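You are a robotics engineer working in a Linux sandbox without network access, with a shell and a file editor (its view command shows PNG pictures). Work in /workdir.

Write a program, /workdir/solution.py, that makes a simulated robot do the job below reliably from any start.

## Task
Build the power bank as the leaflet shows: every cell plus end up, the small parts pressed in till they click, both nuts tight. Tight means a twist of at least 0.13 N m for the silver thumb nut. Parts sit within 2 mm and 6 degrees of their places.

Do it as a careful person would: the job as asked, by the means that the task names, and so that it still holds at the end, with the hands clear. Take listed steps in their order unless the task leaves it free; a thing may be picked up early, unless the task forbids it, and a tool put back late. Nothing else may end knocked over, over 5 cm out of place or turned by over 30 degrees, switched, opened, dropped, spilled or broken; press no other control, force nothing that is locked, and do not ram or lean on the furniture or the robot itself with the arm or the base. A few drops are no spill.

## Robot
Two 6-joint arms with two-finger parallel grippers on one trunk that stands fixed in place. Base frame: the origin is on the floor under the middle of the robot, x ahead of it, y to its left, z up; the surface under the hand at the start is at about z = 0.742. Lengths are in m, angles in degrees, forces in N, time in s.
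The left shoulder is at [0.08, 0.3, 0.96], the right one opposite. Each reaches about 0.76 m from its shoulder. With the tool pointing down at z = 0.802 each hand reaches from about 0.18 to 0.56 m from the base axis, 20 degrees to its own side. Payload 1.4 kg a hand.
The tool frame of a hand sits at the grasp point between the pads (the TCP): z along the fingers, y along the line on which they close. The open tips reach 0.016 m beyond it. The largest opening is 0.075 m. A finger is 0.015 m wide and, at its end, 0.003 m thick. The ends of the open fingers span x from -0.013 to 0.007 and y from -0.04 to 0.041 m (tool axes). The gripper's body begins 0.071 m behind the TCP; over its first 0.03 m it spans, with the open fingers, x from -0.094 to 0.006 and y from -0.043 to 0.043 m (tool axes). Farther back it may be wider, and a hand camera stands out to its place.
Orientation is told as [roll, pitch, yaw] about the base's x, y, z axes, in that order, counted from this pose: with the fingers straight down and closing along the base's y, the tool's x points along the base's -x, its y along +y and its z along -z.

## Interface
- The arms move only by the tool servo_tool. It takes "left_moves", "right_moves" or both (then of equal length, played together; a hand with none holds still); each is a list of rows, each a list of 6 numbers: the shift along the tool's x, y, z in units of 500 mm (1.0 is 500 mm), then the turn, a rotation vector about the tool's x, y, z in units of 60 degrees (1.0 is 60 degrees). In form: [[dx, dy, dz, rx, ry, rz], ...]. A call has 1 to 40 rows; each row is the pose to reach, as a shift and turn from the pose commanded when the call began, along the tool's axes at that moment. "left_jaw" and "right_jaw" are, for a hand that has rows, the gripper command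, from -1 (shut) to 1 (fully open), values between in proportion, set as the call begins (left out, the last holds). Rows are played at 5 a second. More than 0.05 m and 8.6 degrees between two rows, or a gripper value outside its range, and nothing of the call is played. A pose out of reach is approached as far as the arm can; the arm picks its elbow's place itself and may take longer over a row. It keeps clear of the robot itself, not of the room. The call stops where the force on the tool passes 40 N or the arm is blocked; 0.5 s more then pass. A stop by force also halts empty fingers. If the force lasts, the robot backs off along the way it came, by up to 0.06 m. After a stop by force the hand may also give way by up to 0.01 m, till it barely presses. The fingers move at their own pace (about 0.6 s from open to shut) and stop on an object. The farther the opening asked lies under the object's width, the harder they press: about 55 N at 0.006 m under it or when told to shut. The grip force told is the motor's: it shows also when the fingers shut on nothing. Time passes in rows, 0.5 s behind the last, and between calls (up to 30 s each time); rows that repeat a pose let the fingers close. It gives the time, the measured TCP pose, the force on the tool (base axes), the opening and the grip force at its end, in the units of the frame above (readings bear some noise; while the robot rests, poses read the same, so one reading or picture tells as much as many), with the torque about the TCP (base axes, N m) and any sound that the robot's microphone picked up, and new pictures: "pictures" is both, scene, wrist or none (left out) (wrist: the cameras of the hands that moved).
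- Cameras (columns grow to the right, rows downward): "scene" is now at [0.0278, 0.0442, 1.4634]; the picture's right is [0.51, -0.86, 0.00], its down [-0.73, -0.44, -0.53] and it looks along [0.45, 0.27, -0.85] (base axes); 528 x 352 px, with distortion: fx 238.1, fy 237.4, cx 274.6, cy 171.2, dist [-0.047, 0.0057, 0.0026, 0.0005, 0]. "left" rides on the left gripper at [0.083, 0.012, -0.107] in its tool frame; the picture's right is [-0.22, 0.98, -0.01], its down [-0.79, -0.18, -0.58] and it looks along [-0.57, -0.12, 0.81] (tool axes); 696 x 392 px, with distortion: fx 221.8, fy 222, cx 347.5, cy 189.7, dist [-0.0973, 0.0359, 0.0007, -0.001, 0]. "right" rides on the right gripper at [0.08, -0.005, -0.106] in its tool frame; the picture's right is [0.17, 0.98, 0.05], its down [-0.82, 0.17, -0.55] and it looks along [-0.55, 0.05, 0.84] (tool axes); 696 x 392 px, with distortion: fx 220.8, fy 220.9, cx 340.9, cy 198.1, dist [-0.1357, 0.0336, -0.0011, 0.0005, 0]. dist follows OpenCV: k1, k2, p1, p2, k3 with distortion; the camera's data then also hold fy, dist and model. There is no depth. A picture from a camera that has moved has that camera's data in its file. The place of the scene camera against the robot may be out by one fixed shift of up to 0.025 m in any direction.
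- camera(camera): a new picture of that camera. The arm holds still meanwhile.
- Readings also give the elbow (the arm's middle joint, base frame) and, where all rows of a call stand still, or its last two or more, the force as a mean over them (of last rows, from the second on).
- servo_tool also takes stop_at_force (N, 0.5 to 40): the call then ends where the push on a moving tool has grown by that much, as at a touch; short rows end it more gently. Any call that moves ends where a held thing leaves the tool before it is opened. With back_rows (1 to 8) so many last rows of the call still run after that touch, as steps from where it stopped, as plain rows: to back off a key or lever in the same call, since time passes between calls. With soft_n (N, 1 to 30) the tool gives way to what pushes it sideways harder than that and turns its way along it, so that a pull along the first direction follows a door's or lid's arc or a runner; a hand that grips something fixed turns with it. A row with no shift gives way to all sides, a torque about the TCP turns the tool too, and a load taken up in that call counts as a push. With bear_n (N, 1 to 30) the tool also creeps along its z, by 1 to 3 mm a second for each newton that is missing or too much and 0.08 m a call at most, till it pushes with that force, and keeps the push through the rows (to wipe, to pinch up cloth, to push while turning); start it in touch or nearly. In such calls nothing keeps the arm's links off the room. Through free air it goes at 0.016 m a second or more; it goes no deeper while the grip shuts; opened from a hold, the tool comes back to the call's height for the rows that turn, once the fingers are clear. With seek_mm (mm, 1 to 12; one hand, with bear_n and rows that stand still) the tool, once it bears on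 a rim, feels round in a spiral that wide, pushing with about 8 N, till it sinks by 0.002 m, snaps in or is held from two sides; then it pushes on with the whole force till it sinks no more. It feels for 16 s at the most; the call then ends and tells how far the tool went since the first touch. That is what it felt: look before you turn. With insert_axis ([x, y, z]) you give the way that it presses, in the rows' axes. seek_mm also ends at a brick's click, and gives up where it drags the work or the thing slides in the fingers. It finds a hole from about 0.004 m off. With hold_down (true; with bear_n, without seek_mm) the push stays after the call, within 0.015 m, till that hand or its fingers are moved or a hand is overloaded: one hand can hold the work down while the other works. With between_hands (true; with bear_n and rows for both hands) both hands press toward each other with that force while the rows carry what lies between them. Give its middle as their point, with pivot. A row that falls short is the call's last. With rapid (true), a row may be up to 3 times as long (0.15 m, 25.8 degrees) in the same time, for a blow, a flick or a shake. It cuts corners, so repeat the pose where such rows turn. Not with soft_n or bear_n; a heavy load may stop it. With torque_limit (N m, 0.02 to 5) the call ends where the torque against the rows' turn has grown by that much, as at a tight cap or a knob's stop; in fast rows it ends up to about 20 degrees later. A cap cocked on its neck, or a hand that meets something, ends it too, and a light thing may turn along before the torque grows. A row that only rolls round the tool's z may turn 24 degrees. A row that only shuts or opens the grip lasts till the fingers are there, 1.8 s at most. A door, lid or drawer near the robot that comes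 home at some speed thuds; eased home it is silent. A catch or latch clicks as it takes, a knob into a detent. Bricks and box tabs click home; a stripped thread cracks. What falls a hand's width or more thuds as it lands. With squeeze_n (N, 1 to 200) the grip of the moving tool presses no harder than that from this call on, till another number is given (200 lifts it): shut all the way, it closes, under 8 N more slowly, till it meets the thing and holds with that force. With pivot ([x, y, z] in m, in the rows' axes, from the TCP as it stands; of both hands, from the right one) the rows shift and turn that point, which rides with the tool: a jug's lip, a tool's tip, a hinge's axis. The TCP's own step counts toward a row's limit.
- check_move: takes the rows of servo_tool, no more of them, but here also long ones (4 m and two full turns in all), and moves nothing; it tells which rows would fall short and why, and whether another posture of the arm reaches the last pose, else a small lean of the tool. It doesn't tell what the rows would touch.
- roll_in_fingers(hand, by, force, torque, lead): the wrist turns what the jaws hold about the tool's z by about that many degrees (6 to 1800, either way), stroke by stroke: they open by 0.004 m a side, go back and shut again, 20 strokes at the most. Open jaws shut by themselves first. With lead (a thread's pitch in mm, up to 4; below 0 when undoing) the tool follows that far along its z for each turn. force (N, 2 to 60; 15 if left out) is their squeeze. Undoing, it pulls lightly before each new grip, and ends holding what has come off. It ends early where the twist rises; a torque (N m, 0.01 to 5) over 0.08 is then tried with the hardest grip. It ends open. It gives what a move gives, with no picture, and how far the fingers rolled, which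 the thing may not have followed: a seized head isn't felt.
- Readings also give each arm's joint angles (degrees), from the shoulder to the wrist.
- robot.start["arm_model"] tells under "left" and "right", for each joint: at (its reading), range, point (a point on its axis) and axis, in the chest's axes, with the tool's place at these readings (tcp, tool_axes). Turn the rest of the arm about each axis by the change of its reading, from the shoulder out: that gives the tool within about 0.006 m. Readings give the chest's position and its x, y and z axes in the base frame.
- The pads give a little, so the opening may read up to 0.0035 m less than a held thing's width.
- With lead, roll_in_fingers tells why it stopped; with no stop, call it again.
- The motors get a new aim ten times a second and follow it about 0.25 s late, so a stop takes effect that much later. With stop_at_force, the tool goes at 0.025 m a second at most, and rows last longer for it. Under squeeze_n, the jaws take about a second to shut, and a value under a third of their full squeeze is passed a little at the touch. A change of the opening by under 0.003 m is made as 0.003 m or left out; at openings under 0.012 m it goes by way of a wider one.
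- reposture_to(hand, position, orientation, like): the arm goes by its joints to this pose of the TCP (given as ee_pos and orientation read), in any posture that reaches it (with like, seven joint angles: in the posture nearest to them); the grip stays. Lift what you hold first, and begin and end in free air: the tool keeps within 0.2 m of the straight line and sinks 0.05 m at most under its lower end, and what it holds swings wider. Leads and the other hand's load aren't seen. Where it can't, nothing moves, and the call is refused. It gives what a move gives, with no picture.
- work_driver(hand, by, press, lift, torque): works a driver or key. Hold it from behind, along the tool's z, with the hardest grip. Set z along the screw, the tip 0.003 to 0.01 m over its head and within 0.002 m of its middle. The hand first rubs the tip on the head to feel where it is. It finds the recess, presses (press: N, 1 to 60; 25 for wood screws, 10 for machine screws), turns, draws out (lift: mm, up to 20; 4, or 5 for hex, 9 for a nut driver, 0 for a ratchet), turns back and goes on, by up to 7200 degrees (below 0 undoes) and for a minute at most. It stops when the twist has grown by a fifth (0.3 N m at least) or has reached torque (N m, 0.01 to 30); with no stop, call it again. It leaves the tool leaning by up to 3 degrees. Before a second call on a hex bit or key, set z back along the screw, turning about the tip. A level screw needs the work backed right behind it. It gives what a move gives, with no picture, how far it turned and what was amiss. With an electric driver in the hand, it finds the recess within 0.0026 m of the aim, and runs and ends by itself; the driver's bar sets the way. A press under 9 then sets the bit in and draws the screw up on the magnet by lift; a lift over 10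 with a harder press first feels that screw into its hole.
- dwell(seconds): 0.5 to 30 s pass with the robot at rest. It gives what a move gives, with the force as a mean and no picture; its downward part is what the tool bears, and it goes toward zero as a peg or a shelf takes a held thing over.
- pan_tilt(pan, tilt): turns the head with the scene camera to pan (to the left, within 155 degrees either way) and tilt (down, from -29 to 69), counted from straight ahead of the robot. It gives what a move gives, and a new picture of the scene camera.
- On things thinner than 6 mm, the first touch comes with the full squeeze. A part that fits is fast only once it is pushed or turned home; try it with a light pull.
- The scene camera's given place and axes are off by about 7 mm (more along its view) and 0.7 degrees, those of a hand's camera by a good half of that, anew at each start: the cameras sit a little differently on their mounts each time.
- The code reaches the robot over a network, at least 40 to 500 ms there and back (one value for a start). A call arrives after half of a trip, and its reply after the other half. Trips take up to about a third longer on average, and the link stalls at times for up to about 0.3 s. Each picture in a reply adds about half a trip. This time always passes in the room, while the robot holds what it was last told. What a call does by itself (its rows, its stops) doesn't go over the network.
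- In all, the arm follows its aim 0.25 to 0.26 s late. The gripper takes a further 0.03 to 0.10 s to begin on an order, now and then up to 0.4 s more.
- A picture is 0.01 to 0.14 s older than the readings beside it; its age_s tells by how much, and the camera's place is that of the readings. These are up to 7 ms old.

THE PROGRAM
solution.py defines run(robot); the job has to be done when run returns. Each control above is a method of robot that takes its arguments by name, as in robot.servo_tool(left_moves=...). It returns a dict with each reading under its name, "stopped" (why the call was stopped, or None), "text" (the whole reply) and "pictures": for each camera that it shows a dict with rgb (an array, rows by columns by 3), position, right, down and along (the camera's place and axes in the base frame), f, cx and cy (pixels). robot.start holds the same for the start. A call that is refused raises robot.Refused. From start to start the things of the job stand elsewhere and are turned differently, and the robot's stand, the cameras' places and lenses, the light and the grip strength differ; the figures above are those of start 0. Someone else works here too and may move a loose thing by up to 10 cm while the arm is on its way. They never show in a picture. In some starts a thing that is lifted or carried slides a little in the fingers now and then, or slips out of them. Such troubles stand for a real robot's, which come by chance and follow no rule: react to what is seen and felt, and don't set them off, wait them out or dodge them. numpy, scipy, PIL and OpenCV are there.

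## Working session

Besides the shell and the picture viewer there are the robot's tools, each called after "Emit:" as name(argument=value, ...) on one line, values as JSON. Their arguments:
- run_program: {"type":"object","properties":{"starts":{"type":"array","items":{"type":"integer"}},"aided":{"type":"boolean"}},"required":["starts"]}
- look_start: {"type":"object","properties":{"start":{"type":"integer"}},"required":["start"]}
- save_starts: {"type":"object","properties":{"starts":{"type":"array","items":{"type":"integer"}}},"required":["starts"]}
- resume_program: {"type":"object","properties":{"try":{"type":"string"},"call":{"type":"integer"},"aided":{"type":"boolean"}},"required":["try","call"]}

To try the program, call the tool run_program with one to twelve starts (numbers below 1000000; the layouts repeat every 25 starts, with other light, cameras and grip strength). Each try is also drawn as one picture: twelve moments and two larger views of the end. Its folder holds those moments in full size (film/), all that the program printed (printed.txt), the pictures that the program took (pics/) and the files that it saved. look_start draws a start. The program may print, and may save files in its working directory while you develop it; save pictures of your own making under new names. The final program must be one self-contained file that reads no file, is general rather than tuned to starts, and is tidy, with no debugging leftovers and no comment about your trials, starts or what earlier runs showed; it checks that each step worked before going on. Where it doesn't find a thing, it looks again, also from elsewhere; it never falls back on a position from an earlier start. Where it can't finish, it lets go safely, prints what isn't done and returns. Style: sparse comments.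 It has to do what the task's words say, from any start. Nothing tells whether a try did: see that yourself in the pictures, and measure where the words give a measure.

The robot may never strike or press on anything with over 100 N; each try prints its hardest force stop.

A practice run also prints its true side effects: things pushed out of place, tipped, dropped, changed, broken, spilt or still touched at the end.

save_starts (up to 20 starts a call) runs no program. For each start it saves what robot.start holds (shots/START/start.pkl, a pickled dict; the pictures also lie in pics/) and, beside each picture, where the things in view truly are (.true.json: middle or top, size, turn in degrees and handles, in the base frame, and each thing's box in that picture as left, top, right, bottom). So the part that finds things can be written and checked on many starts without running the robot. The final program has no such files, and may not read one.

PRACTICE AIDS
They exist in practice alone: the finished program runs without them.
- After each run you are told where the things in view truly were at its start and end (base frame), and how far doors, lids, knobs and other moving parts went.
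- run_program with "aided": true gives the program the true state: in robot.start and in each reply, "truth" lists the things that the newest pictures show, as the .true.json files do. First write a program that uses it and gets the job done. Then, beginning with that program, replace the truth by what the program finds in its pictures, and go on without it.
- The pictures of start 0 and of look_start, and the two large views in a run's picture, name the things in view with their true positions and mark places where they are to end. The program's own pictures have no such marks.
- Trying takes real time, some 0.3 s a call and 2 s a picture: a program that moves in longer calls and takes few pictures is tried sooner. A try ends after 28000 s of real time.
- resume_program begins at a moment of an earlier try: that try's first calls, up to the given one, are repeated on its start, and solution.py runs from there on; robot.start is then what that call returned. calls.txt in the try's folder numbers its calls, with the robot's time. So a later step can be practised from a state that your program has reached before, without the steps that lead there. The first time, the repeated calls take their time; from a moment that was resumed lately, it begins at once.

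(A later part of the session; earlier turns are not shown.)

```bash
cd /workdir && cat src/40_arm.py src/50_rig.py
```

```text
# ---------------------------------------------------------------- moving an arm

SHOULDER_ONLY, WRIST_ONLY = np.eye(6)[1], np.arange(6) > 2


class Arm:
    """An arm driven joint by joint. Its angles are true ones, unless they are called readings."""

    STICTION = DEG * np.array([0.4, 1.0, -0.9, 0.65, 0.6, 0.55])
    DRAG = DEG * np.array([0.25, 0.9, 0.5, 0.5, 0.45, 0.38])
    STIFFNESS = np.array([75, 70, 70, 15, 10, 10])

    def __init__(self, robot, side):
        self.robot, self.side, self.outward = robot, side, 1 if side == "left" else -1
        self.base = np.array([0.06, 0.3 * self.outward, 0.96])
        self.read(robot.start)
        self.command, self.aim = self.read_pose, self.reading
        self.calibration = Calibration(self.base, inv(self.read_pose) @ camera_pose(robot.start["pictures"][side]))
        self.lens = Lens(robot.start["pictures"][side])
        self.bias, self.residual = DEG * np.array([0, -0.25, 0, 0, 0, 0]), np.eye(4)
        self.held, self.grip, self.heard, self.view = None, None, "", None
        self.rest = inverse(self.base, pose(tool_axes(self.outward * 55 * DEG, 10 * DEG), (0.2, 0.5 * self.outward, 1)))

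    def read(self, reply):
        angles, s = DEG * np.array(reply[self.side + "_joint angles"]), -self.outward
        self.reading = (angles[[0, 1, 3, 4, 5, 6]] - [0, 0, 0, 0, np.pi / 2, 0]) * [s, 1, 1, 1, s, s]
        R = Rotation.from_euler("xyz", reply[self.side + "_orientation"], degrees=True).as_matrix()
        self.read_pose = pose(R * [-1, 1, -1], reply[self.side + "_ee_pos"])
        self.gap = reply[self.side + "_finger_gap"]
        self.force, self.torque = np.array(reply[self.side + "_force"]), np.array(reply[self.side + "_ft_torque"])

    @property
    def clicked(self):
        return "snap" in self.heard or "click" in self.heard

    @property
    def q(self):
        return self.reading + self.calibration.error(self.reading)

    @property
    def tool(self):
        return self.tool_at(self.q)

    def tool_at(self, q):
        return self.calibration.stand @ forward(self.base, q) @ self.residual

    def joints(self, T):
        return inverse(self.base, inv(self.calibration.stand) @ T @ inv(self.residual))

    def room(self, q):
        return np.minimum(joint_room(q), joint_room(q - self.calibration.values[:6]))

    def aim_for(self, q):
        return q - self.calibration.error(q - self.calibration.values[:6]) + self.bias

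    def line(self, T, step=6 * MM):
        """Joint angles along a straight way of the tool."""
        move = offset(self.tool, T)
        count = int(max(norm(move[:3]), 0.15 * norm(move[3:])) / step) + 1
        return self.joints(self.tool @ nudges(np.linspace(0 * move, move, count + 1)[1:]))

    def swung(self, q, height):
        """The joints after the shoulder alone has raised the tool."""
        return q + SHOULDER_ONLY * height / jacobian(self.base, q)[2, 1]

    def yielding(self, q, point, force):
        """How far the aims must lie beyond the joints to exert the force at the point."""
        return force @ jacobian(self.base, q, point)[:3] / self.STIFFNESS

    def hand(self, gap=None, load=None):
        """Balls that cover the hand, its camera and a load, in the tool's frame."""
        shape, grip = load or (self.held and self.held.shape, self.grip)
        parts = [gripper_balls(round(self.gap if gap is None else gap, 3)), moved(self.calibration.mount, CAMERA_BALLS)]
        return np.concatenate(parts + ([moved(grip, shape.balls())] if shape else []))

    def balls(self, q, hand):
        T, joints, _ = chain(self.base, q)
        links = [np.c_[np.linspace(joints[k], joints[k + 1], 6), [radius] * 6] for k, radius in ((1, 0.06), (2, 0.06), (3, 0.05))]
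        return moved(self.calibration.stand, np.concatenate([moved(T @ self.residual, hand)] + links))

    def play(self, aims, gap=None, **options):
        """Sends the motors through the given aims; returns why that was cut short, if it was."""
        steps = [(self.aim, self.command)]
        for aim in aims:
            start, move = steps[-1][0], offset(steps[-1][1], forward(self.base, aim))
            count = int(max(norm(move[:3]) / 0.028, norm(move[3:]) / (6 * DEG), abs(aim - start).max() / (4 * DEG))) + 1
            steps += [(a, forward(self.base, a)) for a in np.linspace(start, aim, count + 1)[1:]]
        if gap is not None:
            options[self.side + "_jaw"] = float(np.clip(gap / 0.0375 - 1, -1, 1))
        for k in range(1, len(steps), 40):
            rows = [(offset(self.command, T) / np.repeat([0.5, 60 * DEG], 3)).tolist() for _, T in steps[k:k + 40]]
            reply = self.robot.servo_tool(**{self.side + "_moves": rows}, **options)
            self.aim, self.command = steps[k:k + 40][-1]
            self.read(reply)
            self.heard += str(reply.get("heard") or "")
            if reply["stopped"]:
                trace("STOP", reply["stopped"])
                self.aim = self.reading + self.bias
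                self.command = forward(self.base, self.aim)
                return reply["stopped"]
        return None

    def trail(self, path):
        """Aims that lead the joints along the path in spite of their friction."""
        path = np.array([self.q, *path])
        leads = self.DRAG * np.tanh((path[1:] - path[np.maximum(np.arange(len(path) - 1) - 4, 0)]) / (0.3 * DEG))
        return [self.aim_for(q) + lead for q, lead in zip(path[1:], leads)]

    def shiver(self, aim, joints=1.0, size=2.2, count=14):
        """A fading shiver, which leaves sticky joints at their aim."""
        return [aim + k * self.STICTION * joints for k in np.linspace(size, 0.6, count) * (-1) ** np.arange(count)] + [aim]

    def stir(self, aim, size, count=24):
        """A trembling of all joints about the aim, by which a part finds its way in."""
        swell = size * np.sin(np.linspace(0.5, np.pi, count)) ** 0.5
        phases = np.arange(count)[:, None] * [1.3, 3.1, 2.6, 1.9, 1.5, 2.2] + RANDOM.uniform(0, 7, 6)
        return aim + swell[:, None] * np.sin(phases) * self.STICTION * [0.7, 1, 0.7, 1, 1, 1]

    def picture(self):
        picture = self.robot.camera(camera=self.side)["pictures"][self.side]
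        return View(picture, self.calibration, self.reading, self.gap)


# ---------------------------------------------------------------- two arms in the room

class Rig:
    """Moves both arms clear of things and of each other, and looks with their cameras."""

    CRUISE = 0.135
    # Bearing from the work, distance from the shoulder, lean, turn and height of the first looks.
    SURVEY = [(55, 0.30, 5, 0, 0.93), (45, 0.46, 30, -20, 0.96), (22, 0.50, 25, -60, 0.92), (10, 0.42, -10, -95, 0.92),
              (20, 0.33, 0, 0, 0.98), (0, 0.36, 10, 50, 0.92), (-8, 0.46, 15, 85, 0.92), (-20, 0.45, 25, 35, 0.96),
              (0, 0.52, 40, 10, 0.925), (8, 0.40, 25, -10, 0.92)]

    def __init__(self, robot):
        self.robot, self.arms, self.scene = robot, [Arm(robot, side) for side in ("left", "right")], None

    def other(self, arm):
        return self.arms[arm is self.arms[0]]

    def work_centre(self):
        """Roughly the middle of the work, which lies to the left of the large blue mat."""
        view = View(self.robot.camera(camera="scene")["pictures"]["scene"])
        tone = (view.rgb + 4.0) / np.median(view.rgb[100:250, 150:380] + 4.0, axis=(0, 1))
        v, u = np.nonzero((tone[..., 2] > 1.6 * tone[..., 0]) & (tone[..., 2] > 0.5))
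        blue, ahead = view.on_level(np.c_[u, v], TABLE_GUESS), 0.52 * unit(view.T[:3, 2] * [1, 1, 0])
        blue = blue[norm((blue - ahead)[:, :2]) < 0.45]
        if len(blue) < 300:
            return ahead
        mat = np.median(blue, axis=0)
        return mat + 0.2 * rot(2, 0.6 * np.arctan2(mat[1], mat[0]))[:, 1]

    def survey(self):
        for arm in self.arms:
            arm.play([arm.aim_for(arm.rest)], gap=0.02)
        centre, views = self.work_centre(), []
        for arm in self.arms:
            s, towards = arm.outward, np.arctan2(*(centre - arm.base)[1::-1])
            for aside, distance, lean, turn, z in self.SURVEY:
                bearing = s * min(s * towards + aside * DEG, 40 * DEG)
                place = (*(arm.base + distance * rot(2, bearing)[:, 0])[:2], z)
                aim = arm.aim_for(arm.joints(pose(tool_axes(bearing + s * turn * DEG, lean * DEG), place)))
                arm.play([aim] * 3)
                views.append(arm.picture())
            arm.play([arm.aim_for(arm.rest)])
        self.scene = Scene(views)

    def clearance(self, arm, q, hand, skip=()):
        return self.scene.clearance(arm.balls(q, hand), (*skip, *(a.held for a in self.arms)))

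    def apart(self, arm, hand):
        """A function that tells how far the arm would be from the other one."""
        other = self.other(arm)
        theirs = other.balls(other.q, other.hand())
        large = theirs[theirs[:, 3] > 0.02]
        tree = cKDTree(theirs[:, :3])

        def distance(q):
            mine = arm.balls(q, hand)
            mine = np.r_[mine[::4], mine[mine[:, 3] > 0.02]]
            to_large = (norm(mine[:, None, :3] - large[:, :3]) - large[:, 3]).min(1)
            return (np.minimum(to_large, tree.query(mine[:, :3], distance_upper_bound=0.12)[0] - 8 * MM) - mine[:, 3]).min()

        return distance

    def rise(self, arm, q, hand, skip=()):
        """A way up to the cruising height, as straight as reach and room allow."""
        path, wanted = [q], min(self.clearance(arm, q, hand, skip), 0.012)
        choices = sorted(itertools.product((1, 0.5), (0, 0.3, 0.7, 1.2, -0.5), (0, 0.6, -0.6), (0, 2, 4, -3)),
                         key=lambda c: 1 - c[0] + abs(c[1]) + 2 * abs(c[2]) + abs(c[3]) / 3)
        while len(path) < 25:
            T = arm.tool_at(path[-1])
            if (moved(T, hand) @ [0, 0, 1, -1]).min() > self.scene.level + self.CRUISE:
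                break
            inward, step, best = unit((arm.base - T[:3, 3]) * [1, 1, 0]), min(4 + 2 * len(path), 20) * MM, (-9, None)
            side = np.cross(UP, inward)
            for up, back, aside, lean in choices:
                turn = about(T[:3, 3], cv2.Rodrigues(side * lean * step)[0])
                q = arm.joints(shift(*step * (up * UP + back * inward + aside * side)) @ turn @ T)
                if arm.room(q) >= min(arm.room(path[-1]), 2 * DEG):
                    best = max(best, (self.clearance(arm, q, hand, skip), q), key=lambda item: item[0])
                    if best[0] > wanted - 0.5 * MM:
                        break
            if best[1] is None:
                best = wanted, path[-1] - 2 * step * SHOULDER_ONLY
            wanted = min(max(wanted, best[0] - 4 * MM), 0.012)
            path.append(best[1])
        return path

    def route(self, arm, goal, hand, skip):
        """A free way for the arm, as the part that leaves the work and the rest, or None."""
        def between(a, b):
            return list(np.linspace(a, b, int(abs(b - a).max() / (2.4 * DEG)) + 2)[1:])

        def free(q):
            return (apart(q) > distance and (moved(arm.tool_at(q), hand) @ [0, 0, 1, -1]).min() > self.scene.level + 0.05
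                    and self.clearance(arm, q, hand) > 0.02)

        apart = self.apart(arm, hand)
        distance = min(0.02, apart(arm.q) - 2 * MM)
        up, down = (list(itertools.takewhile(lambda q: apart(q) > distance, self.rise(arm, q, balls, skip)))
                    for q, balls in ((arm.q, arm.hand()), (goal, hand)))
        if not down or not up:
            return None
        ends = [(q, down[:k][::-1]) for k, q in enumerate(down) if free(q)]
        tucked = [q + share * (arm.rest - q) * [0, 1, 1, 1, 1, 0] for q in (up[-1], down[-1]) for share in (0.2, 0.5, 1)]
        around = [q + RANDOM.normal(0, size * DEG, 6) for q in (up[-1], down[-1]) for size in np.linspace(4, 25, 15)]
        nodes = (ends or [(down[-1], down[:-1][::-1])]) + [(q, None) for q in tucked + around if arm.room(q) > 0 and free(q)]
        starts = [k for k, q in enumerate(up) if free(q)] or [len(up) - 1]
        queue, reached, order = [], set(), itertools.count()

        def expand(cost, first, path):
            for k, (q, tail) in enumerate(nodes):
                total = cost + norm(q - (first + path)[-1])
                heapq.heappush(queue, (total + norm(q - goal), next(order), total, k, first, path))

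        for k in starts:
            expand(norm(up[k] - up[0]), up[:k + 1], [])
        while queue:
            _, _, cost, k, first, path = heapq.heappop(queue)
            steps = between((first + path)[-1], nodes[k][0])
            if k not in reached and all(map(free, steps[:-1])):
                if nodes[k][1] is not None:
                    return first[1:], path + steps + nodes[k][1]
                reached.add(k)
                expand(cost, first, path + steps)
        return None

    def travel(self, arm, goal, gap=None, skip=()):
        hand, other = arm.hand(gap), self.other(arm)
        way = self.route(arm, goal, hand, skip)
        if way is None and goal is not arm.rest:
            for mover in (other,) if self.route(other, other.rest, other.hand(), ()) else (arm, other):
                self.park(mover)
            way = self.route(arm, goal, hand, skip)
        if way is None:
            raise Trouble(f"the {arm.side} arm finds no free way")
        up, onward = way
        if up and gap is not None:
            self.follow(arm, arm.trail(up))
            up = []
        aims = arm.trail(up + onward)
        self.follow(arm, aims + aims[-1:], gap=gap)

    def follow(self, arm, aims, **options):
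        arm.view = self.other(arm).view = None
        stopped = arm.play(aims, **options)
        if stopped:
            raise Trouble(stopped)

    def park(self, arm):
        self.travel(arm, arm.rest)

    def look(self, arm):
        """A placed view from where the arm stands; it also tells where the hand truly is."""
        if arm.view is None:
            view = arm.view = arm.picture()
            view.mask_hand(2)
            self.scene.landmarks.place(view)
            view.cov = view.cov + np.diag(np.repeat([0.05 * MM, 0.02 * DEG], 3) ** 2)
            arm.residual = inv(arm.calibration.stand @ forward(arm.base, arm.q)) @ view.tool
        if arm.held:
            arm.held.T = arm.tool @ arm.grip
        arm.view.hands = self.hand_planes(self.other(arm))
        return arm.view

    @staticmethod
    def hand_planes(arm):
        camera = apply(arm.calibration.mount, corners((-0.024, -0.024, -0.04), (0.024, 0.07, 0))[[0, 2, 4, 6, 1, 3, 5, 7]])
        return hull_planes(apply(arm.tool, np.r_[hand_hulls(arm.gap), [camera]])) + [0, 0, 0, 0.5 * MM]

    def watch(self, arm, points, eyes=(), slopes=(25, 60), near=0.13, skip=()):
        """Brings the arm's camera to where it sees the points well, across the sight of the given eyes."""
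        middle, lens, hand = points.mean(0), arm.lens, arm.hand()
        own = hull_planes(hand_hulls(arm.gap)) + [0, 0, 0, 8 * MM]
        solids = np.concatenate([self.hand_planes(self.other(arm))] + [
            thing.shape.planes(thing.T) - [0, 0, 0, MM] for thing in self.scene.things
            if thing not in skip and norm(thing.middle - middle) < 0.15 + thing.radius])
        lean, turn, roll, distance, u, v = RANDOM.uniform((-15, -180, -25, near, 0.15, 0.12), (55, 180, 25, 0.4, 0.85, 0.85), (12000, 6)).T
        R = tool_axes(turn * DEG, lean * DEG, roll * DEG)
        sights = apply(arm.calibration.mount, unit(lens.rays(np.c_[u, v] * lens.size)) * distance[:, None])
        tools = np.r_[[arm.tool], pose(R, middle - (R @ sights[..., None])[..., 0])]
        q, cameras = arm.joints(tools), tools @ arm.calibration.mount
        ways = cameras[:, :3, 3] - middle
        slope = np.arcsin(unit(ways)[:, 2]) / DEG
        worth = (arm.room(q) > 5 * DEG) * np.exp(-abs(slope - np.clip(slope, *slopes)) / 15) / np.maximum(norm(ways), near)
        for eye in eyes:
            worth *= norm(np.cross(unit(ways), unit(eye - middle)))
        worth *= (tools[:, 2, 3] > self.scene.level + 0.075) * np.where(np.arange(len(q)), 1, 1.3)
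        best, apart = (0.0, None), self.apart(arm, hand)
        for k in np.argsort(-worth)[:400]:
            if worth[k] <= best[0]:
                break
            uv, eye = lens.project(apply(inv(cameras[k]), points)), cameras[k, :3, 3]
            seen = (abs(uv / lens.size - 0.5) < 0.45).all(1) & ~hidden(eye, points, solids)
            seen &= ~hidden(arm.calibration.mount[:3, 3], apply(inv(tools[k]), points), own)
            if (worth[k] * seen.mean() > best[0] and self.clearance(arm, q[k], hand) > 0.025 - 0.01 * (k == 0)
                    and apart(q[k]) > 0.05 - 0.02 * (k == 0)):
                best = worth[k] * seen.mean(), k
        if best[1] is None:
            return False
        if best[1]:
            self.travel(arm, q[best[1]])
        return True
```

```bash
cd /workdir && cat src/60_grasp.py src/70_job.py; cat solution.py
```

```text
# ---------------------------------------------------------------- choosing grasps

# Place (x, y), direction and width of each pinch, the heights of the fingertips and of the part there, and a cost.
PINCHES = {
    "pink cell": [(0, 0, 0, 18, 55, 65, 0)],
    "green cell": [(0, 0, 0, 18, 55, 65, 0)],
    "contact plate": [(x, 0, 0, 44, z, 4, abs(x) / 25 + (z == 0)) for x in (0, -20, 20, -40, 40) for z in (-2.5, 0)],
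    "charge board": [(x, 0, 0, 36, z, 2, abs(x) / 25 + 3 * (z == 0)) for x in (0, -16, 16) for z in (-1.5, 0)],
    "lamp chip": [(0, 0, turn, 18, 1, 5, 0) for turn in (0, 90)],
    "port block": [(0, 0, 0, 30, 6, 15, 0), (0, 0, 90, 16, 6, 15, 0)],
    "sleeve": [(x, 0, 0, 54, 52, 70, abs(x) / 25) for x in (0, -20, 20, -40, 40)],
    "top plate": [(x, 0, 0, 54, 0.5, 6, abs(x) / 25) for x in (0, -20, 20, -40, 40)],
    "nut": [(0, 0, 0, 20, 4.5, 13, 0)],
    "button": [(0, 0, 0, 12.3, 7.5, 14, 0)],
    "dome": [(0, 0, 0, 25.8, 7.5, 13.2, 0)],
}
SYMMETRY = {"lamp chip": 4, "port block": 2, "sleeve": 2}
PAD = MM * np.array([(x, 0, z) for x in np.arange(-9, 6.6, 0.5) for z in np.arange(-5, 14.1, 0.5) if z + abs(x) < 20])
# A hand that comes with a twist turns the part into line as it shuts.
Grasp = collections.namedtuple("Grasp", "T approach width opening cost")
Plan = collections.namedtuple("Plan", "cost thing arm grasp goal")


@functools.lru_cache(4)
def grasps(shape):
    """The poses of a hand that pinches the shape, in the shape's frame."""
    found, scale = [], shape.scale
    for (x, y, turn, width, tip, top, cost), lean in itertools.product(PINCHES[shape.name], range(-45, 71, 5)):
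        pad = PAD @ tool_axes(0, lean * DEG).T
        z = tip * scale - pad[:, 2].min()
        touching = pad[(pad[:, 2] + z > 0) & (pad[:, 2] + z < top * scale)]
        T = pose(tool_axes(0, lean * DEG), (-touching[:, 0].mean(), 0, z))
        twists = (0, 12, -12, 24, -24, 35, -35) if width > 30 else (0,)
        for angle, twist in itertools.product(range(turn, 360, 15 if shape.round else 180), twists):
            opening = width * scale / np.cos(twist * DEG) + 16 * MM * abs(np.tan(twist * DEG)) + 14 * MM
            if opening < 0.084:
                poses = shift(x * scale, y * scale) @ spin(2, DEG * np.array([angle, angle + twist])) @ T
                found.append(Grasp(*poses, width * scale, min(opening, 0.075), cost + (lean / 50) ** 2 + abs(twist) / 8))
    return found


def alike(shape, T):
    """All poses in which the shape looks the same."""
    count = 24 if shape.round else SYMMETRY.get(shape.name, 1)
    return T @ spin(2, np.arange(count) * 2 * np.pi / count)


def strain(arm, tools, lift):
    """A cost that grows as the tool poses, also when lifted, come near the limits of the arm."""
    room = np.minimum(*(arm.room(arm.joints(shift(z=z) @ tools)) for z in (0, lift)))
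    return np.where(room > 0, 3 * np.exp(-abs(room) / (7 * DEG)), np.inf)


class Handler(Rig):
    """Picks parts up and steers them to their places."""

    def choose_grasp(self, thing, goal, release, hover):
        """The cheapest plan to take the thing to the goal, over which the hand works between two heights."""
        shape, rooms, options = thing.shape, {}, []
        candidates, goals = grasps(shape), alike(shape, goal)
        poses, approaches = (np.array(column) for column in list(zip(*candidates))[:2])

        def crowding(arm, T, gap):
            key = arm, round(gap, 3), T.round(3).tobytes()
            if key not in rooms:
                rooms[key] = self.clearance(arm, arm.joints(T), arm.hand(gap, (None, None)), [thing])
            return 1.5 * np.exp(-rooms[key] / (4 * MM)) if rooms[key] > -MM else np.inf

        for arm in self.arms:
            picking = strain(arm, thing.T @ approaches, (20 if "cell" in shape.name else 5) * MM)
            picking += [grasp.cost for grasp in candidates] + 10 * abs((thing.T @ poses)[:, 2, 1])
            costs = picking + 1.5 * strain(arm, shift(z=release) @ goals[:, None] @ poses, hover - release)
            options += [Plan(costs[i, k], thing, arm, candidates[k], goals[i]) for i, k in np.argwhere(costs < 16)]
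        best = Plan(np.inf, thing, None, None, None)
        for cost, _, arm, grasp, T in sorted(options, key=lambda plan: plan.cost):
            if cost > best.cost:
                break
            cost += crowding(arm, thing.T @ grasp.approach, grasp.opening)
            if cost < best.cost:
                cost += crowding(arm, shift(z=release) @ T @ grasp.T, grasp.width + 0.005)
                turned = moved(shift(z=3 * MM) @ thing.T @ grasp.approach @ inv(grasp.T), shape.balls())
                if cost < best.cost and (np.allclose(grasp.T, grasp.approach) or self.scene.clearance(turned, [thing]) > 0):
                    best = Plan(cost, thing, arm, grasp, T)
        return best

    def choose_stopover(self, thing, goal, release, hover):
        """A plan that sets the thing down where a new grasp leads on to the goal; its cost covers both."""
        shape, start, candidates = thing.shape, thing.T, grasps(thing.shape)
        spots = self.scene.free_spots(thing)[:, None] @ spin(2, np.arange(24) * 15 * DEG)
        poses, approaches, _, _, own = (np.array(column) for column in zip(*candidates))
        coming, going = np.full((2,) + spots.shape[:2], np.inf)
        for arm in self.arms:
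            picking = strain(arm, start @ approaches, 5 * MM) + 10 * abs((start @ poses)[:, 2, 1])
            placing = strain(arm, shift(z=release) @ alike(shape, goal)[:, None] @ poses, hover - release).min(0)
            for total, costs in (coming, own + picking), (going, own + placing + shape.round * (poses[:, 1, 1] < 0.99) * 99):
                for k in np.argsort(costs)[:min(12, (costs < 16).sum())]:
                    np.minimum(total, costs[k] + strain(arm, spots @ poses[k], 5 * MM), out=total)
        going = np.min([np.roll(going, k, 1) for k in range(0, 24, 24 // len(alike(shape, goal)))], axis=0)
        remoteness = sum(norm(spots[..., :2, 3] - arm.base[:2]) for arm in self.arms)
        costs = coming + np.minimum(going, 30) + 3 * remoteness + RANDOM.uniform(0, 0.5, going.shape)
        best = Plan(np.inf, thing, None, None, None)
        for tried in range(25):
            k = np.unravel_index(costs.argmin(), costs.shape)
            if costs[k] == np.inf or (tried > 5 and best.cost < 30):
                break
            costs += 3 * np.exp(-norm(spots[..., :3, 3] - spots[k][:3, 3]) / 0.05 - norm(spots[..., :3, 0] - spots[k][:3, 0]) * (not shape.round))
            plan = self.choose_grasp(thing, spots[k], MM, 8 * MM)
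            thing.T = spots[k]
            onward = min(self.choose_grasp(thing, goal, release, hover).cost, 30 + 20 * remoteness[k])
            thing.T = start
            best = min(best, plan._replace(cost=plan.cost + onward), key=lambda plan: plan.cost)
        return best

    def settle(self, arm, goal, miss, tries=6):
        """Steers the joints to the goal till the miss, in shares of what is allowed, is small enough."""
        aim, T = arm.aim_for(goal), arm.tool_at(goal)
        way = arm.trail(arm.line(T))
        for k in range(tries):
            self.follow(arm, way + arm.shiver(aim))
            self.look(arm)
            trace("   miss", (arm.tool - T)[:3, 3] / MM, round(miss(), 1), round(arm.view.support))
            if miss() < 1 + 0.2 * k:
                break
            aim, way = aim + (arm.joints(T) - arm.q) / min(1.2 + 0.6 * k, 2.5), []

    def pick(self, arm, thing, grasp):
        above = self.rise(arm, arm.joints(thing.T @ grasp.approach), arm.hand(grasp.opening), [thing])
        self.travel(arm, above[min(3, len(above) - 1)], grasp.opening)
        before = thing.T
        fit([thing.doubt(3, 0.5, 0.5, 3)], [self.look(arm)], self.scene.things)
        trace("  seen", (thing.T - before)[:3, 3] / MM, round(thing.agreement, 2), round(arm.view.support))

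        T = thing.T @ grasp.approach
        allowed = MM * np.array([1.5, 1.5, 1.5 if thing.shape.box[1, 2] > 30 else 0.6])
        self.settle(arm, arm.joints(T), lambda: (abs(arm.tool - T)[:3, 3] / allowed).max())
        self.follow(arm, [arm.aim] * 9, gap=0, squeeze_n=6)
        self.follow(arm, [arm.aim] * 2, gap=0, squeeze_n=30)
        arm.held, arm.grip = thing, inv(self.look(arm).tool) @ thing.T @ grasp.approach @ inv(grasp.T)
        arm.grip = shift(y=(inv(grasp.T) - arm.grip)[1, 3]) @ arm.grip
        trace("  gap", arm.gap / MM, round(grasp.width / MM, 1))
        self.gauge(arm, [], [arm], (0.5, 0.5))

    def gauge(self, arm, seats, arms, slip=(1.5, 2.0)):
        """Finds the held part and its seats in new pictures."""
        views, held = [self.look(a) for a in arms], arm.held
        R, p = inv(arm.grip)[:3, :3], inv(arm.grip)[:3, 3]
        lever = np.block([[R, skew(p) @ R], [0 * R, R]]) * np.r_[MM * np.array([slip[0], 0.6, slip[0]]), DEG * np.array([0.7, slip[1], 0.7])]
        held.cov, before = lever @ lever.T, [seat.T for seat in seats]
        search(held, views, self.scene.things)
        fit([held] + [seat.doubt(0.7, 0.3, 0.15, 0.7) for seat in seats], views, self.scene.things, loose_views=True)
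        trace("   gauge", offset(arm.grip, inv(arm.view.tool) @ held.T) / np.repeat([MM, DEG], 3), round(held.agreement, 2), *[(offset(b, s.T) / np.repeat([MM, DEG], 3), round(float(s.agreement), 2)) for b, s in zip(before, seats)])
        arm.residual = inv(arm.calibration.stand @ forward(arm.base, arm.q)) @ arm.view.tool
        arm.grip = inv(arm.tool) @ held.T

    def lower(self, arm, seat, entry, depth, tolerance):
        """Lines the held part up at the height entry over its seat, and lets it down to the height depth."""
        held = arm.held
        keys = held.shape.bounds() * [not held.shape.round, 0, 0]

        def height():
            return held.T[2, 3] - seat.at()[2, 3]

        def aside(T):
            return norm((apply(T, keys) - apply(seat.at(), keys))[:, :2]).max() / tolerance

        def inside():
            self.look(arm)
            trace("   depth", apply(inv(seat.at(entry)) @ held.T, keys[held.shape.round:]).ravel() / MM - keys[held.shape.round:].ravel() / MM, arm.force)
            if entry < 3 * MM and aside(held.T) < 1 and height() < entry + 1.5 * MM:
                return True
            return apply(held.T, keys)[:, 2].max() < seat.at(entry - min(0.6 * entry, 2 * MM))[2, 3] and aside(held.T) < 3

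        for _ in range(10):
            self.gauge(arm, seat.things, self.arms)
            self.settle(arm, arm.swung(arm.joints(seat.at(entry) @ inv(arm.grip)), 3 * MM),
                        lambda: aside(arm.tool_at(arm.swung(arm.q, entry - height())) @ arm.grip))
            start, down = arm.aim, arm.swung(arm.q, -MM) - arm.q
            touch = start + down * (height() - entry) / MM
            self.follow(arm, np.linspace(start, touch + 3 * down + arm.DRAG * SHOULDER_ONLY, 8))
            if inside():
                break
            self.follow(arm, arm.stir(touch, 2.2, 36) + np.linspace(-2, 4.5, 36)[:, None] * down)
            if inside():
                break
        else:
            raise Trouble(f"the {held} does not go into its place")
        if height() > depth + 0.5 * MM:
            way = arm.trail(arm.line(shift(z=depth - MM - height()) @ arm.tool, 1.2 * MM))
            self.follow(arm, [aim + (-1) ** k * 1.5 * arm.STICTION * WRIST_ONLY for k, aim in enumerate(way)] + way[-1:])

    def nestle(self, arm, seat, entry, size, way, inward=1):
        """Dips one corner of the held part into its seat, slides it home and levels the part."""
        held, half = arm.held, np.array([*size, 1]) * arm.held.shape.scale / 2
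        way = np.array([*way, 0]) * (0.7 if held.shape.round else 1)
        corner, slope = way * half, way * np.clip(1.1 * MM / half, 3 * DEG if inward > 0 else 0, 9 * DEG)
        tilted = shift(*-1.4 * MM * inward * way) @ about(corner, cv2.Rodrigues(np.cross(UP, slope))[0])

        def place():
            return apply(inv(seat.at()) @ held.T, corner) - corner

        def tell(name): self.look(arm); trace("   ", name, place() / MM, offset(seat.at(), held.T)[3:] / DEG, arm.force @ seat.at()[:3, :3])  # dev
        self.settle(arm, arm.swung(arm.joints(seat.at(entry) @ tilted @ inv(arm.grip)), 3 * MM),
                    lambda: abs(inv(seat.at() @ tilted) @ held.T)[:2, 3].max() / (1.5 * MM))
        tell("above")
        down = arm.swung(arm.q, entry - 4 * MM - place()[2]) - arm.q
        self.follow(arm, np.linspace(arm.aim, arm.aim + down + arm.DRAG * SHOULDER_ONLY, 8))
        tell("down")
        point, push = apply(seat.at(), corner), inward * seat.at()[:3, :3] @ unit(way)
        aims = np.linspace(arm.aim, arm.aim + arm.yielding(arm.q, point, 3 * push - UP), 12)
        self.follow(arm, [*aims, aims[-1]])
        tell("slid")
        level = seat.at(place()[2]) @ inv(arm.grip)
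        extra = arm.yielding(arm.q, point, 1.5 * push - 3 * UP)
        self.follow(arm, [aim + extra for aim in arm.trail(arm.line(level, 2 * MM))])
        tell("level")
        self.follow(arm, arm.shiver(arm.aim_for(arm.joints(seat.at() @ inv(arm.grip))) + arm.yielding(arm.q, point, -5 * UP), WRIST_ONLY))
        tell("rest")

    def set_down(self, arm, goal):
        self.travel(arm, arm.joints(shift(z=8 * MM) @ goal @ inv(arm.grip)))
        self.follow(arm, arm.shiver(arm.aim_for(arm.joints(shift(z=8 * MM) @ goal @ inv(arm.grip)))))
        self.gauge(arm, [], [arm])
        self.follow(arm, arm.trail(arm.line(shift(z=goal[2, 3] - arm.held.T[2, 3] - 2 * MM) @ arm.tool, 1.5 * MM)))
        self.gauge(arm, [], [arm])
        thing = arm.held
        self.let_go(arm)
        thing.T = pose(rot(2, heading(thing.T @ inv(goal))) @ goal[:3, :3], (*thing.T[:2, 3], goal[2, 3]))

    def let_go(self, arm):
        thing, width = arm.held, arm.gap
        gaps = [min(width + extra, 0.075) for extra in (0.014, 0.01, 0.006)]
        gap = next((g for g in gaps if self.clearance(arm, arm.q, arm.hand(g, (None, None))) > MM), gaps[-1])
        self.follow(arm, [arm.aim] * 4, gap=gap)
        arm.held = None
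        self.follow(arm, arm.trail(self.rise(arm, arm.q, arm.hand(), [thing])[1:4]))

    def press(self, thing, top, arms=None):
        """Pushes the thing down with shut fingers, harder and harder, and tells whether it clicked."""
        spot, options = apply(thing.T, top), []
        for arm, lean, turn in itertools.product(arms or self.arms, range(-20, 56, 5), range(0, 360, 15)):
            R = tool_axes(turn * DEG, lean * DEG)
            T = pose(R, spot - R @ [np.clip(lean, -5, 5) * MM, 0, FINGER[0, 0]])
            options.append((float(strain(arm, T, 0.01)) + (lean / 30) ** 2 + 3 * norm(arm.tool[:3, 3] - spot), arm, T))
        for cost, arm, T in sorted(options, key=lambda option: option[0]):
            q = arm.joints(T)
            if (cost < 20 and arm.room(q + arm.yielding(q, spot, -35 * UP)) > 0
                    and self.clearance(arm, q, arm.hand(0), [thing]) > 1.5 * MM):
                break
        else:
            raise Trouble(f"no hand can press the {thing}")

        self.travel(arm, arm.swung(q, 0.012), 0)
        above = arm.tool_at(arm.swung(q, 7 * MM))
        self.settle(arm, arm.joints(above), lambda: norm((arm.tool - above)[:2, 3]) / (1.2 * MM))
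        touch = arm.aim + arm.swung(arm.q, T[2, 3] - arm.tool[2, 3]) - arm.q + arm.DRAG * SHOULDER_ONLY
        self.follow(arm, np.linspace(arm.aim, touch, 6))
        clicked = self.push(arm, spot)
        self.follow(arm, arm.trail(self.rise(arm, arm.q, arm.hand(), [thing])[1:4]))
        return clicked

    def push(self, arm, spot, **options):
        """Pushes down at the spot, harder and harder, and tells whether something clicked."""
        q, arm.heard, extra = arm.q, "", np.zeros(3)
        for force in (8, 15, 21, 27, 33):
            self.follow(arm, np.linspace(arm.aim, arm.aim_for(q) + arm.yielding(q, spot, extra - force * UP), 6), **options)
            extra += [0.3, 0.3, 0.7] * np.clip(arm.force - force * UP, -4, 4)
            trace("   press", force, arm.force, arm.heard)
            if arm.clicked:
                break
        self.follow(arm, np.linspace(arm.aim, arm.aim_for(q), 8))
        return arm.clicked


# ---------------------------------------------------------------- the job

class Seat:
    """A part's place, given in millimetres on the first of some things that mark it."""

    def __init__(self, things, at, z):
        self.things, self.T = things, shift(*things[0].shape.scale * np.array([*at, z]))

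    def at(self, height=0.0):
        return self.things[0].T @ shift(z=height) @ self.T


class Builder(Handler):
    def inspect(self, thing, seat, height=1.0):
        """How far the thing is from its seat, as a shift and a turn."""
        views = [self.look(arm) for arm in self.arms]
        fit([t.doubt(0.7, 0.3, 0.15, 0.7) for t in seat.things], views, self.scene.things)
        thing.T = seat.at(0.5 * height * MM)
        thing.rating = search(thing.doubt(0.7, height, 1, 1), views, self.scene.things)
        fit([thing], views, self.scene.things)
        miss = offset(seat.at(), thing.T)
        trace("  inspect", thing, miss / np.repeat([MM, DEG], 3), round(thing.rating, 2), round(thing.agreement, 2), apply(inv(self.scene.holder.T), thing.T[:3, 3]) / thing.shape.scale)
        return miss

    def bring(self, things, seat, entries, release, tolerance):
        """Puts the handiest of the things into the seat; heights over the seat are in millimetres."""
        scale = things[0].shape.scale
        task = seat.at(), release * scale, (entries[0] + 8) * scale
        for _ in range(4):
            cost, thing, arm, grasp, goal = min((self.choose_grasp(t, *task) for t in things), key=lambda plan: plan.cost)
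            stopover = cost > 9 and self.choose_stopover(thing, *task)
            if not stopover or stopover.cost >= cost + 3:
                break
            trace("stopover", thing, stopover.arm.side, round(stopover.cost, 1), round(cost, 1), stopover.goal[:3, 3] / MM)
            self.pick(stopover.arm, thing, stopover.grasp)
            self.set_down(stopover.arm, stopover.goal)
        if arm is None:
            raise Trouble(f"no grasp for the {thing}")
        trace(thing, arm.side, round(cost, 1), "lean", round(np.arccos(-grasp.T[2, 2]) / DEG))
        seat.T = seat.T @ inv(seat.at()) @ goal
        self.pick(arm, thing, grasp)
        above = seat.at((entries[0] + 8) * scale)
        self.travel(arm, arm.joints(above @ inv(arm.grip)))
        box = corners(*thing.shape.bounds())
        points = np.r_[apply(above, box), apply(seat.at(entries[-1] * scale), box)]
        self.watch(self.other(arm), points, [self.look(arm).eye], skip=[thing])
        for entry, depth, slack in zip(entries, [entry + 6 for entry in entries[1:]] + [release], tolerance):
            self.lower(arm, seat, entry * scale, depth * scale, slack * MM)
        return arm, thing
import sys; sys.path.insert(0,'/workdir/dev')
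from fake import *
import env
np.set_printoptions(precision=1)
def run(robot):
    env.trace=lambda *a:str(a[0]).strip() in('miss','gauge') or print(*a)
    robot,b=begin(robot,'031_start8/board');sc=b.scene;H=sc.holder;ims=[];N=lambda n:sc.named(n)[0]
    P,B,K=N('top plate'),N('charge board'),N('contact plate');U=np.repeat([MM,DEG],3);B.T=B.T@shift(z=-.0013)
    PINCHES['lamp chip']=[(0,0,t,18,2,5,0) for t in(0,90)]
    for t,seat,size in((N('lamp chip'),Seat([B],LAMP_AT,3),(18,18)),(N('port block'),Seat([B],PORT_AT,3),(16,30))):
        _,_,a,g,goal=b.choose_grasp(t,seat.at(),0,.01);seat.T=seat.T@inv(seat.at())@goal;b.pick(a,t,g);print(robot.tr(t.shape.name));b.travel(a,a.joints(seat.at(.012)@inv(a.grip)))
        b.watch(b.other(a),apply(B.T,corners(*B.shape.bounds())),[b.look(a).eye],skip=[t,B])
        for i,way in enumerate(((1,1),(-1,1),(-1,-1),(1,-1))):
            if i: b.follow(a,a.trail(a.line(shift(z=.008)@a.tool)))
            b.gauge(a,[B],b.arms);b.nestle(a,seat,1.6*MM,size,way);b.gauge(a,[B],b.arms)
            print(way,offset(seat.at(),t.T)/U,robot.tr(t.shape.name))
            if b.push(a,t.middle,gap=0,squeeze_n=50): break
        snap(b,[t,B],ims,px=370,w=.07);b.let_go(a);b.inspect(t,seat,2);print(robot.tr(t.shape.name));snap(b,[t,B],ims,px=370,w=.07);save(b,t.shape.name[:4])
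if __name__=='__main__': os.chdir('/tmp');run(None)
```

```bash
cd /workdir && cat dev/env.py dev/fake.py dev/rec.py dev/ed.py
```

```text
import sys,glob,time,pickle,os
os.environ['OMP_NUM_THREADS']=os.environ['OPENBLAS_NUM_THREADS']='1'
sys.path.insert(0,'/workdir/dev');sys.path.insert(0,'/workdir')
def trace(*a): print(*a)
for _f in sorted(glob.glob('/workdir/src/*.py')): exec(compile(open(_f).read(),_f,'exec'))
np.set_printoptions(precision=2,suppress=True,linewidth=200)
from data import load,gn,scatter
import lib0
def survey_views(run):
    L=load(run);cal={}
    for h in('left','right'):
        cal[h]=Calibration(lib0.BASE[h],inv(lib0.readT(h,L[0]))@camera_pose(L[0]['pictures'][h]))
    V=[View(d['pictures'][h],cal[h],lib0.readq(h,d),d[h+'_finger_gap']) for d in L[1:] for h in d['pictures'] if h!='scene']
    return L,cal,V
def dense(s):
    L,cal,V=survey_views(f'/workdir/runs/{s}');f=f'/workdir/runs/{s}/dense.pkl'
    if not os.path.exists(f):
        z=rough_alignment([v for v in V if v.eye[2]>0.95][::2])
        for v in V: v.T=v.calibration.camera(v.q)[0]
        M=Landmarks()
        for rnd in range(2):
            for i,v in enumerate(V[rnd::2]):
                O=sorted(V,key=lambda o:norm(o.eye-v.eye))[1:16]
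                M.extend(v,O,UP,z+np.arange(-0.02,0.03,0.002))
                if rnd:
                    n=rot(2,-6*DEG)@rot(1,-58*DEG)@UP;M.extend(v,O,n,n@[0.72,0,z]+np.arange(-0.08,0.08,0.003))
            M.refine(V);M.refine(V)
        pickle.dump(([v.T for v in V],{h:cal[h].values for h in cal}),open(f,'wb'))
    Ts,vals=pickle.load(open(f,'rb'))
    for v,T in zip(V,Ts): v.T=T
    for h in cal: cal[h].values=vals[h]
    return L,cal,V
def ortho(V,T,w,h,res,n=12,minc=0.4,gamma=1.0):
    """median picture of the plane z=0 of frame T; x right, y up"""
    gx,gy=np.meshgrid(np.arange(-w/2,w/2,res),np.arange(h/2,-h/2,-res));G=apply(T,np.stack([gx,gy,0*gx],-1));c=T[:3,3]
    sc=[(unit(v.eye-c)@T[:3,2])/norm(v.eye-c)*((v.room(v.project(G[::20,::20]))>0).mean()>0.9)*(unit(v.eye-c)@T[:3,2]>minc) for v in V]
    S=[]
    for i in np.argsort(sc)[::-1][:n]:
        if sc[i]<=0 and S: break
        v=V[i];uv=v.project(G);a=sample(v.rgb,uv,cv2.INTER_CUBIC).astype('f')*(150/np.median(v.rgb[v.free>0][::20],0));a[v.room(uv)==0]=np.nan;S.append(a)
    return (255*np.clip(np.nan_to_num(np.nanmean(S,0))/255,0,1)**gamma).astype(np.uint8)[...,::-1].copy()
def ticks(im,res,step=5):
    H,W=im.shape[:2]
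    for k in range(-40,41):
        d=k*step*MM/res;l=9 if k%2==0 else 4
        for a,b in(((W/2+d,0),(W/2+d,l)),((W/2+d,H),(W/2+d,H-l)),((0,H/2+d),(l,H/2+d)),((W,H/2+d),(W-l,H/2+d))): cv2.line(im,tuple(int(round(x)) for x in a),tuple(int(round(x)) for x in b),(0,0,255) if k==0 else (0,255,255))
    return im
def sheet(ims,out,width=1500):
    x=y=hh=0;M=np.zeros((4000,width,3),np.uint8)
    for im in ims:
        h,w=im.shape[:2]
        if x+w>width: x,y,hh=0,y+hh+2,0
        M[y:y+h,x:x+w]=im;x+=w+2;hh=max(hh,h)
    cv2.imwrite(out,M[:y+hh])
def lookat(v,c,w,h,res,gamma=0.7,im=None):
    """re-projects a view onto an upright virtual camera looking at c; returns picture and projector"""
    z=unit(np.array(c)-v.eye);x=unit(np.cross(z,UP));y=np.cross(z,x);d=norm(c-v.eye)
    gx,gy=np.meshgrid(np.arange(-w/2,w/2,res),np.arange(-h/2,h/2,res));uv=v.project(c+gx[...,None]*x+gy[...,None]*y)
    a=sample(v.rgb,uv,cv2.INTER_CUBIC).astype('f')*(150/np.median(v.rgb[v.free>0][::20],0));a[((uv<0)|(uv>v.lens.size)).any(-1)]=0
    def pr(P):
        Q=np.asarray(P)-v.eye;return (np.stack([Q@x,Q@y],-1)*d/(Q@z)[...,None]+[w/2,h/2])/res
    return (255*np.clip(a/255,0,1)**gamma).astype(np.uint8)[...,::-1].copy(),pr
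NAMES={'black top plate':'top plate','blue charge board':'charge board','green round cell':'green cell','pink round cell':'pink cell','silver thumb nut':'nut','square lamp chip':'lamp chip','teal case sleeve':'sleeve','white port block':'port block','yellow contact plate':'contact plate','white lamp dome':'dome','red push button':'button'}
def show(v,things,others=(),px=240,gamma=0.7,w=None,c=None,aspect=0.8):
    t=things[0];w=w or 2.3*t.radius;im,pr=lookat(v,t.middle if c is None else c,w,w*aspect,w/px,gamma)
    for t,col in zip(things,[(0,0,255),(0,255,0),(255,0,255)]*9):
        for u in pr(apply(t.T,outline(v,t,{*others,*things})[0])):
            if 0<=u[0]<im.shape[1]-1 and 0<=u[1]<im.shape[0]-1: im[int(u[1]):int(u[1])+2,int(u[0]):int(u[0])+2]=col
    return im
def measure(pairs,others):
    """pairs: (thing, views); prints corrections of each rim and line"""
    sh=pairs[0][0].shape;E=sh.edges.copy();ids={t:i for i,t in enumerate(dict.fromkeys(sh.tags))};sh.edges[:,7]=np.sign(E[:,7])*[ids[t]+1 for t in sh.tags];R={}
    for thing,views in pairs:
        for v in views:
            P,Tn,W=outline(v,thing,others)
            if len(P)<4: continue
            uv,n,f,su,pl=edge_offsets(v,thing.T,P,Tn,2.5);pull=(v.slopes(apply(thing.T,P),sh.scale*thing.T[:3,:3].T)@n[...,None])[...,0]
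            for t,i in ids.items():
                k=W==i+1;p=P[k]/sh.scale
                if t[0]=='rim': o=np.cross(Tn[k],UP);J=np.c_[pull[k],(pull[k]*o)[:,:2]/2]
                else: o=unit(np.cross(Tn[k],np.cross(p-t[1:4],Tn[k])))*(t[7]>0);J=np.c_[pull[k],(pull[k]*o).sum(1)/2,0*f[k]]
                R.setdefault(t,[]).append(np.c_[J,f[k],(su*pl)[k],pl[k]])
    sh.edges=E
    for t,a in R.items():
        a=np.concatenate(a);x=np.zeros(5)
        if a[:,6].sum()<5: continue
        for it in range(15): r=a[:,5]-a[:,:5]@x;w=a[:,6]/(1+(r/0.4)**2);x=np.linalg.solve((a[:,:5].T*w)@a[:,:5]+0.3*np.eye(5),(a[:,:5].T*w)@a[:,5])
        print(' ',t[0],*[f'{z:g}' for z in t[1:]],'|',*[f'{z:.1f}' for z in x],'ok %.2f'%(a[abs(r)<.5,6].sum()/a[:,7].sum()))
def compare(sc,truth):
    """rigidly aligns truth to the found things; prints misses"""
    A=[(NAMES[t['name']],np.array(t['centre']),t) for t in truth if t['name'] in NAMES];X=np.eye(4)
    for tol in(0.05,0.02,0.008,0.005):
        P=[]
        for n,c,t in A:
            m=min(sc.named(n),key=lambda a:norm(a.middle-apply(X,c)),default=None);P.append((c,m.middle if m else c+1,m))
        a,b=np.array([p[0] for p in P]),np.array([p[1] for p in P]);k=norm(apply(X,a)-b)<tol
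        R=Rotation.align_vectors(b[k]-b[k].mean(0),a[k]-a[k].mean(0))[0].as_matrix();X=pose(R,b[k].mean(0)-R@a[k].mean(0))
    e=(b-apply(X,a))/MM;z0=min(t['foot_top_z'][0] for t in truth);sz=[t['size'][0] for t in truth if t['name']=='black top plate']
    bad=[(n,np.round(d).tolist()) for (n,c,t),d in zip(A,e) if norm(d)>3.5]+[(n,'yaw') for (n,c,t),p in zip(A,P) if p[2] and n in('top plate','contact plate','charge board') and abs(wrap(heading(p[2].T)-t['yaw']*DEG))>0.1]
    print('  tilt',X[:2,2]/DEG,'level %.1f'%((sc.level-apply(X,[*sc.holder.T[:2,3],z0])[2])/MM),'size %.1f'%(116*sc.holder.shape.scale/MM),sz,'rms',e[k].std(0),'BAD',bad,'missing',[n for n,c in {'rack':1,**PARTS}.items() if len(sc.named(n))<c])
    return X
def save(b,name):
    r=b.robot;b.calls=r.n
    for o in [b]+b.arms: o.robot=None
    pickle.dump(b,open(name+'.pkl','wb'));print('SAVED',name,'call',r.n)
    for o in [b]+b.arms: o.robot=r
def restore(f,robot=None,cls=None):
    b=pickle.load(open(f'/workdir/runs/{f}.pkl','rb'))
    for o in [b]+b.arms: o.robot=robot
    if robot: robot.n=getattr(b,'calls',164)
    for n,s in make_shapes().items():
        o=b.scene.shapes.setdefault(n,s);sc=o.scale;o.__dict__=dict(s.__dict__,scale=sc)
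    if cls: b.__class__=cls
    return b
def snap(b,ts,ims,w=.13,px=300):
    for a in b.arms: ims.append(show(b.look(a),ts,b.scene.things,px,w=w))
    sheet(ims,'/workdir/v/a.png')
def placed(b,run,calls=None):
    """the hand pictures of a run, placed by the landmarks of state b: {call: view}"""
    out={}
    for d in load(f'/workdir/runs/{run}',False)[1:]:
        for a in b.arms:
            if a.side in d['pictures'] and (calls is None or d['n'] in calls):
                p=d['pictures'][a.side];p['rgb']=cv2.imread(p['file'])[...,::-1].copy();a.read(d)
                v=View(p,a.calibration,a.reading,a.gap);v.mask_hand(2);b.scene.landmarks.place(v);v.side=a.side;out[d['n']]=v
    return out
from env import *
class Fake:
    """kinematic stand-in for smoke tests"""
    class Refused(Exception): pass
    def __init__(s): s.n=0;s.truth=[];s.rows=0
    def bind(s,b):
        s.b=b;s.cmd={a.side:a.command for a in b.arms};s.gap={a.side:a.gap for a in b.arms};return b
    def tr(s,k): return ''
    def reply(s,text=''):
        r={'text':text,'heard':text,'stopped':None};s.n+=1
        for a in s.b.arms:
            q=inverse(a.base,s.cmd[a.side])-a.bias;T=forward(a.base,q);k=-a.outward
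            j=q*[k,1,1,1,k,k]+[0,0,0,0,np.pi/2,0]
            r.update({a.side+'_joint angles':np.insert(j,2,0)/DEG,a.side+'_orientation':Rotation.from_matrix(T[:3,:3]*[-1,1,-1]).as_euler('xyz',degrees=True),a.side+'_ee_pos':T[:3,3],
               a.side+'_finger_gap':s.gap[a.side],a.side+'_force':[0,0,0],a.side+'_ft_torque':[0,0,0]})
        return r
    def servo_tool(s,**kw):
        for a in s.b.arms:
            rows=kw.get(a.side+'_moves')
            if rows:
                assert len(rows)<=40;s.rows+=len(rows)
                s.cmd[a.side]=s.cmd[a.side]@nudge(np.array(rows[-1])*np.repeat([.5,60*DEG],3))
                if a.side+'_jaw' in kw:
                    g=(kw[a.side+'_jaw']+1)*.0375
                    if g==0 and s.gap[a.side]>0:
                        P=apply(a.tool,PAD[::7]);ys=np.arange(0,.037,.00025)
                        g=max([2*ys[k].max() for t in s.b.scene.things if t.shape.name in PARTS and norm(t.middle-a.tool[:3,3])<t.radius+.02 for k in [t.shape.distance(t.T,P[:,None]+ys[:,None]*a.tool[:3,1]).min(0)<0] if k.any()]+[0])
                    s.gap[a.side]=g
        return s.reply('click')
    def camera(s,camera):
        a=s.b.arms[camera=='right'];L=a.lens;r=s.reply()
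        r['pictures']={camera:dict(rgb=np.full((L.size[1],L.size[0],3),128,np.uint8),f=L.f[0],fy=L.f[1],cx=L.centre[0],cy=L.centre[1],dist=L.dist)};return r
def begin(robot,state,cls=None):
    from rec import Rec
    fake=robot is None;robot=Fake() if fake else Rec(robot);b=restore(state,robot,cls or Builder)
    for v in b.scene.views: v.__dict__.pop('colours',0)
    if fake: robot.bind(b)
    return robot,b
import json,os
class Rec:
    """logs every call of the robot"""
    def __init__(s,robot):
        s._r=robot;s.start=robot.start;s.Refused=robot.Refused;s._f=open('log.jsonl','w');s.n=0;s.truth=robot.start.get('truth');s.tag=''
        s._note('start',{},robot.start)
    def _note(s,name,kw,r):
        d={k:v for k,v in r.items() if k not in('pictures','arm_model')};d.update(call=name,n=s.n,kw=kw,pics=list(r.get('pictures') or []),tag=s.tag)
        if r.get('truth'): s.truth=r['truth']
        s._f.write(json.dumps(d,default=lambda a:a.tolist())+'\n');s._f.flush()
    def __getattr__(s,name):
        f=getattr(s._r,name)
        def g(**kw):
            r=f(**kw);s.n+=1;s._note(name,kw,r);return r
        return g
    def tr(s,key):
        return ' '.join(f"[{' '.join(str(round(1000*x)) for x in t['centre'])} z{round(1000*t['foot_top_z'][0])}-{round(1000*t['foot_top_z'][1])} T{t['tilt']} y{t['yaw']:.0f}]" for t in s.truth or [] if key in t['name'])
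import glob
def sub(a,b,n=1):
    hits=[f for f in sorted(glob.glob('/workdir/src/*.py')) if a in open(f).read()]
    c=sum(open(f).read().count(a) for f in hits)
    if c!=n and n: print('!! FOUND',c,'of',a[:70].replace('\n','|'));return
    for f in hits: s=open(f).read();open(f,'w').write(s.replace(a,b))
def span(a,b,new):
    """replaces from a up to (not including) b"""
    hits=[f for f in sorted(glob.glob('/workdir/src/*.py')) if a in open(f).read()]
    if len(hits)!=1 or open(hits[0]).read().count(a)!=1: print('!! SPAN',hits,a[:60]);return
    s=open(hits[0]).read();i=s.index(a);j=s.index(b,i+1) if b else len(s);open(hits[0],'w').write(s[:i]+new+s[j:])
```

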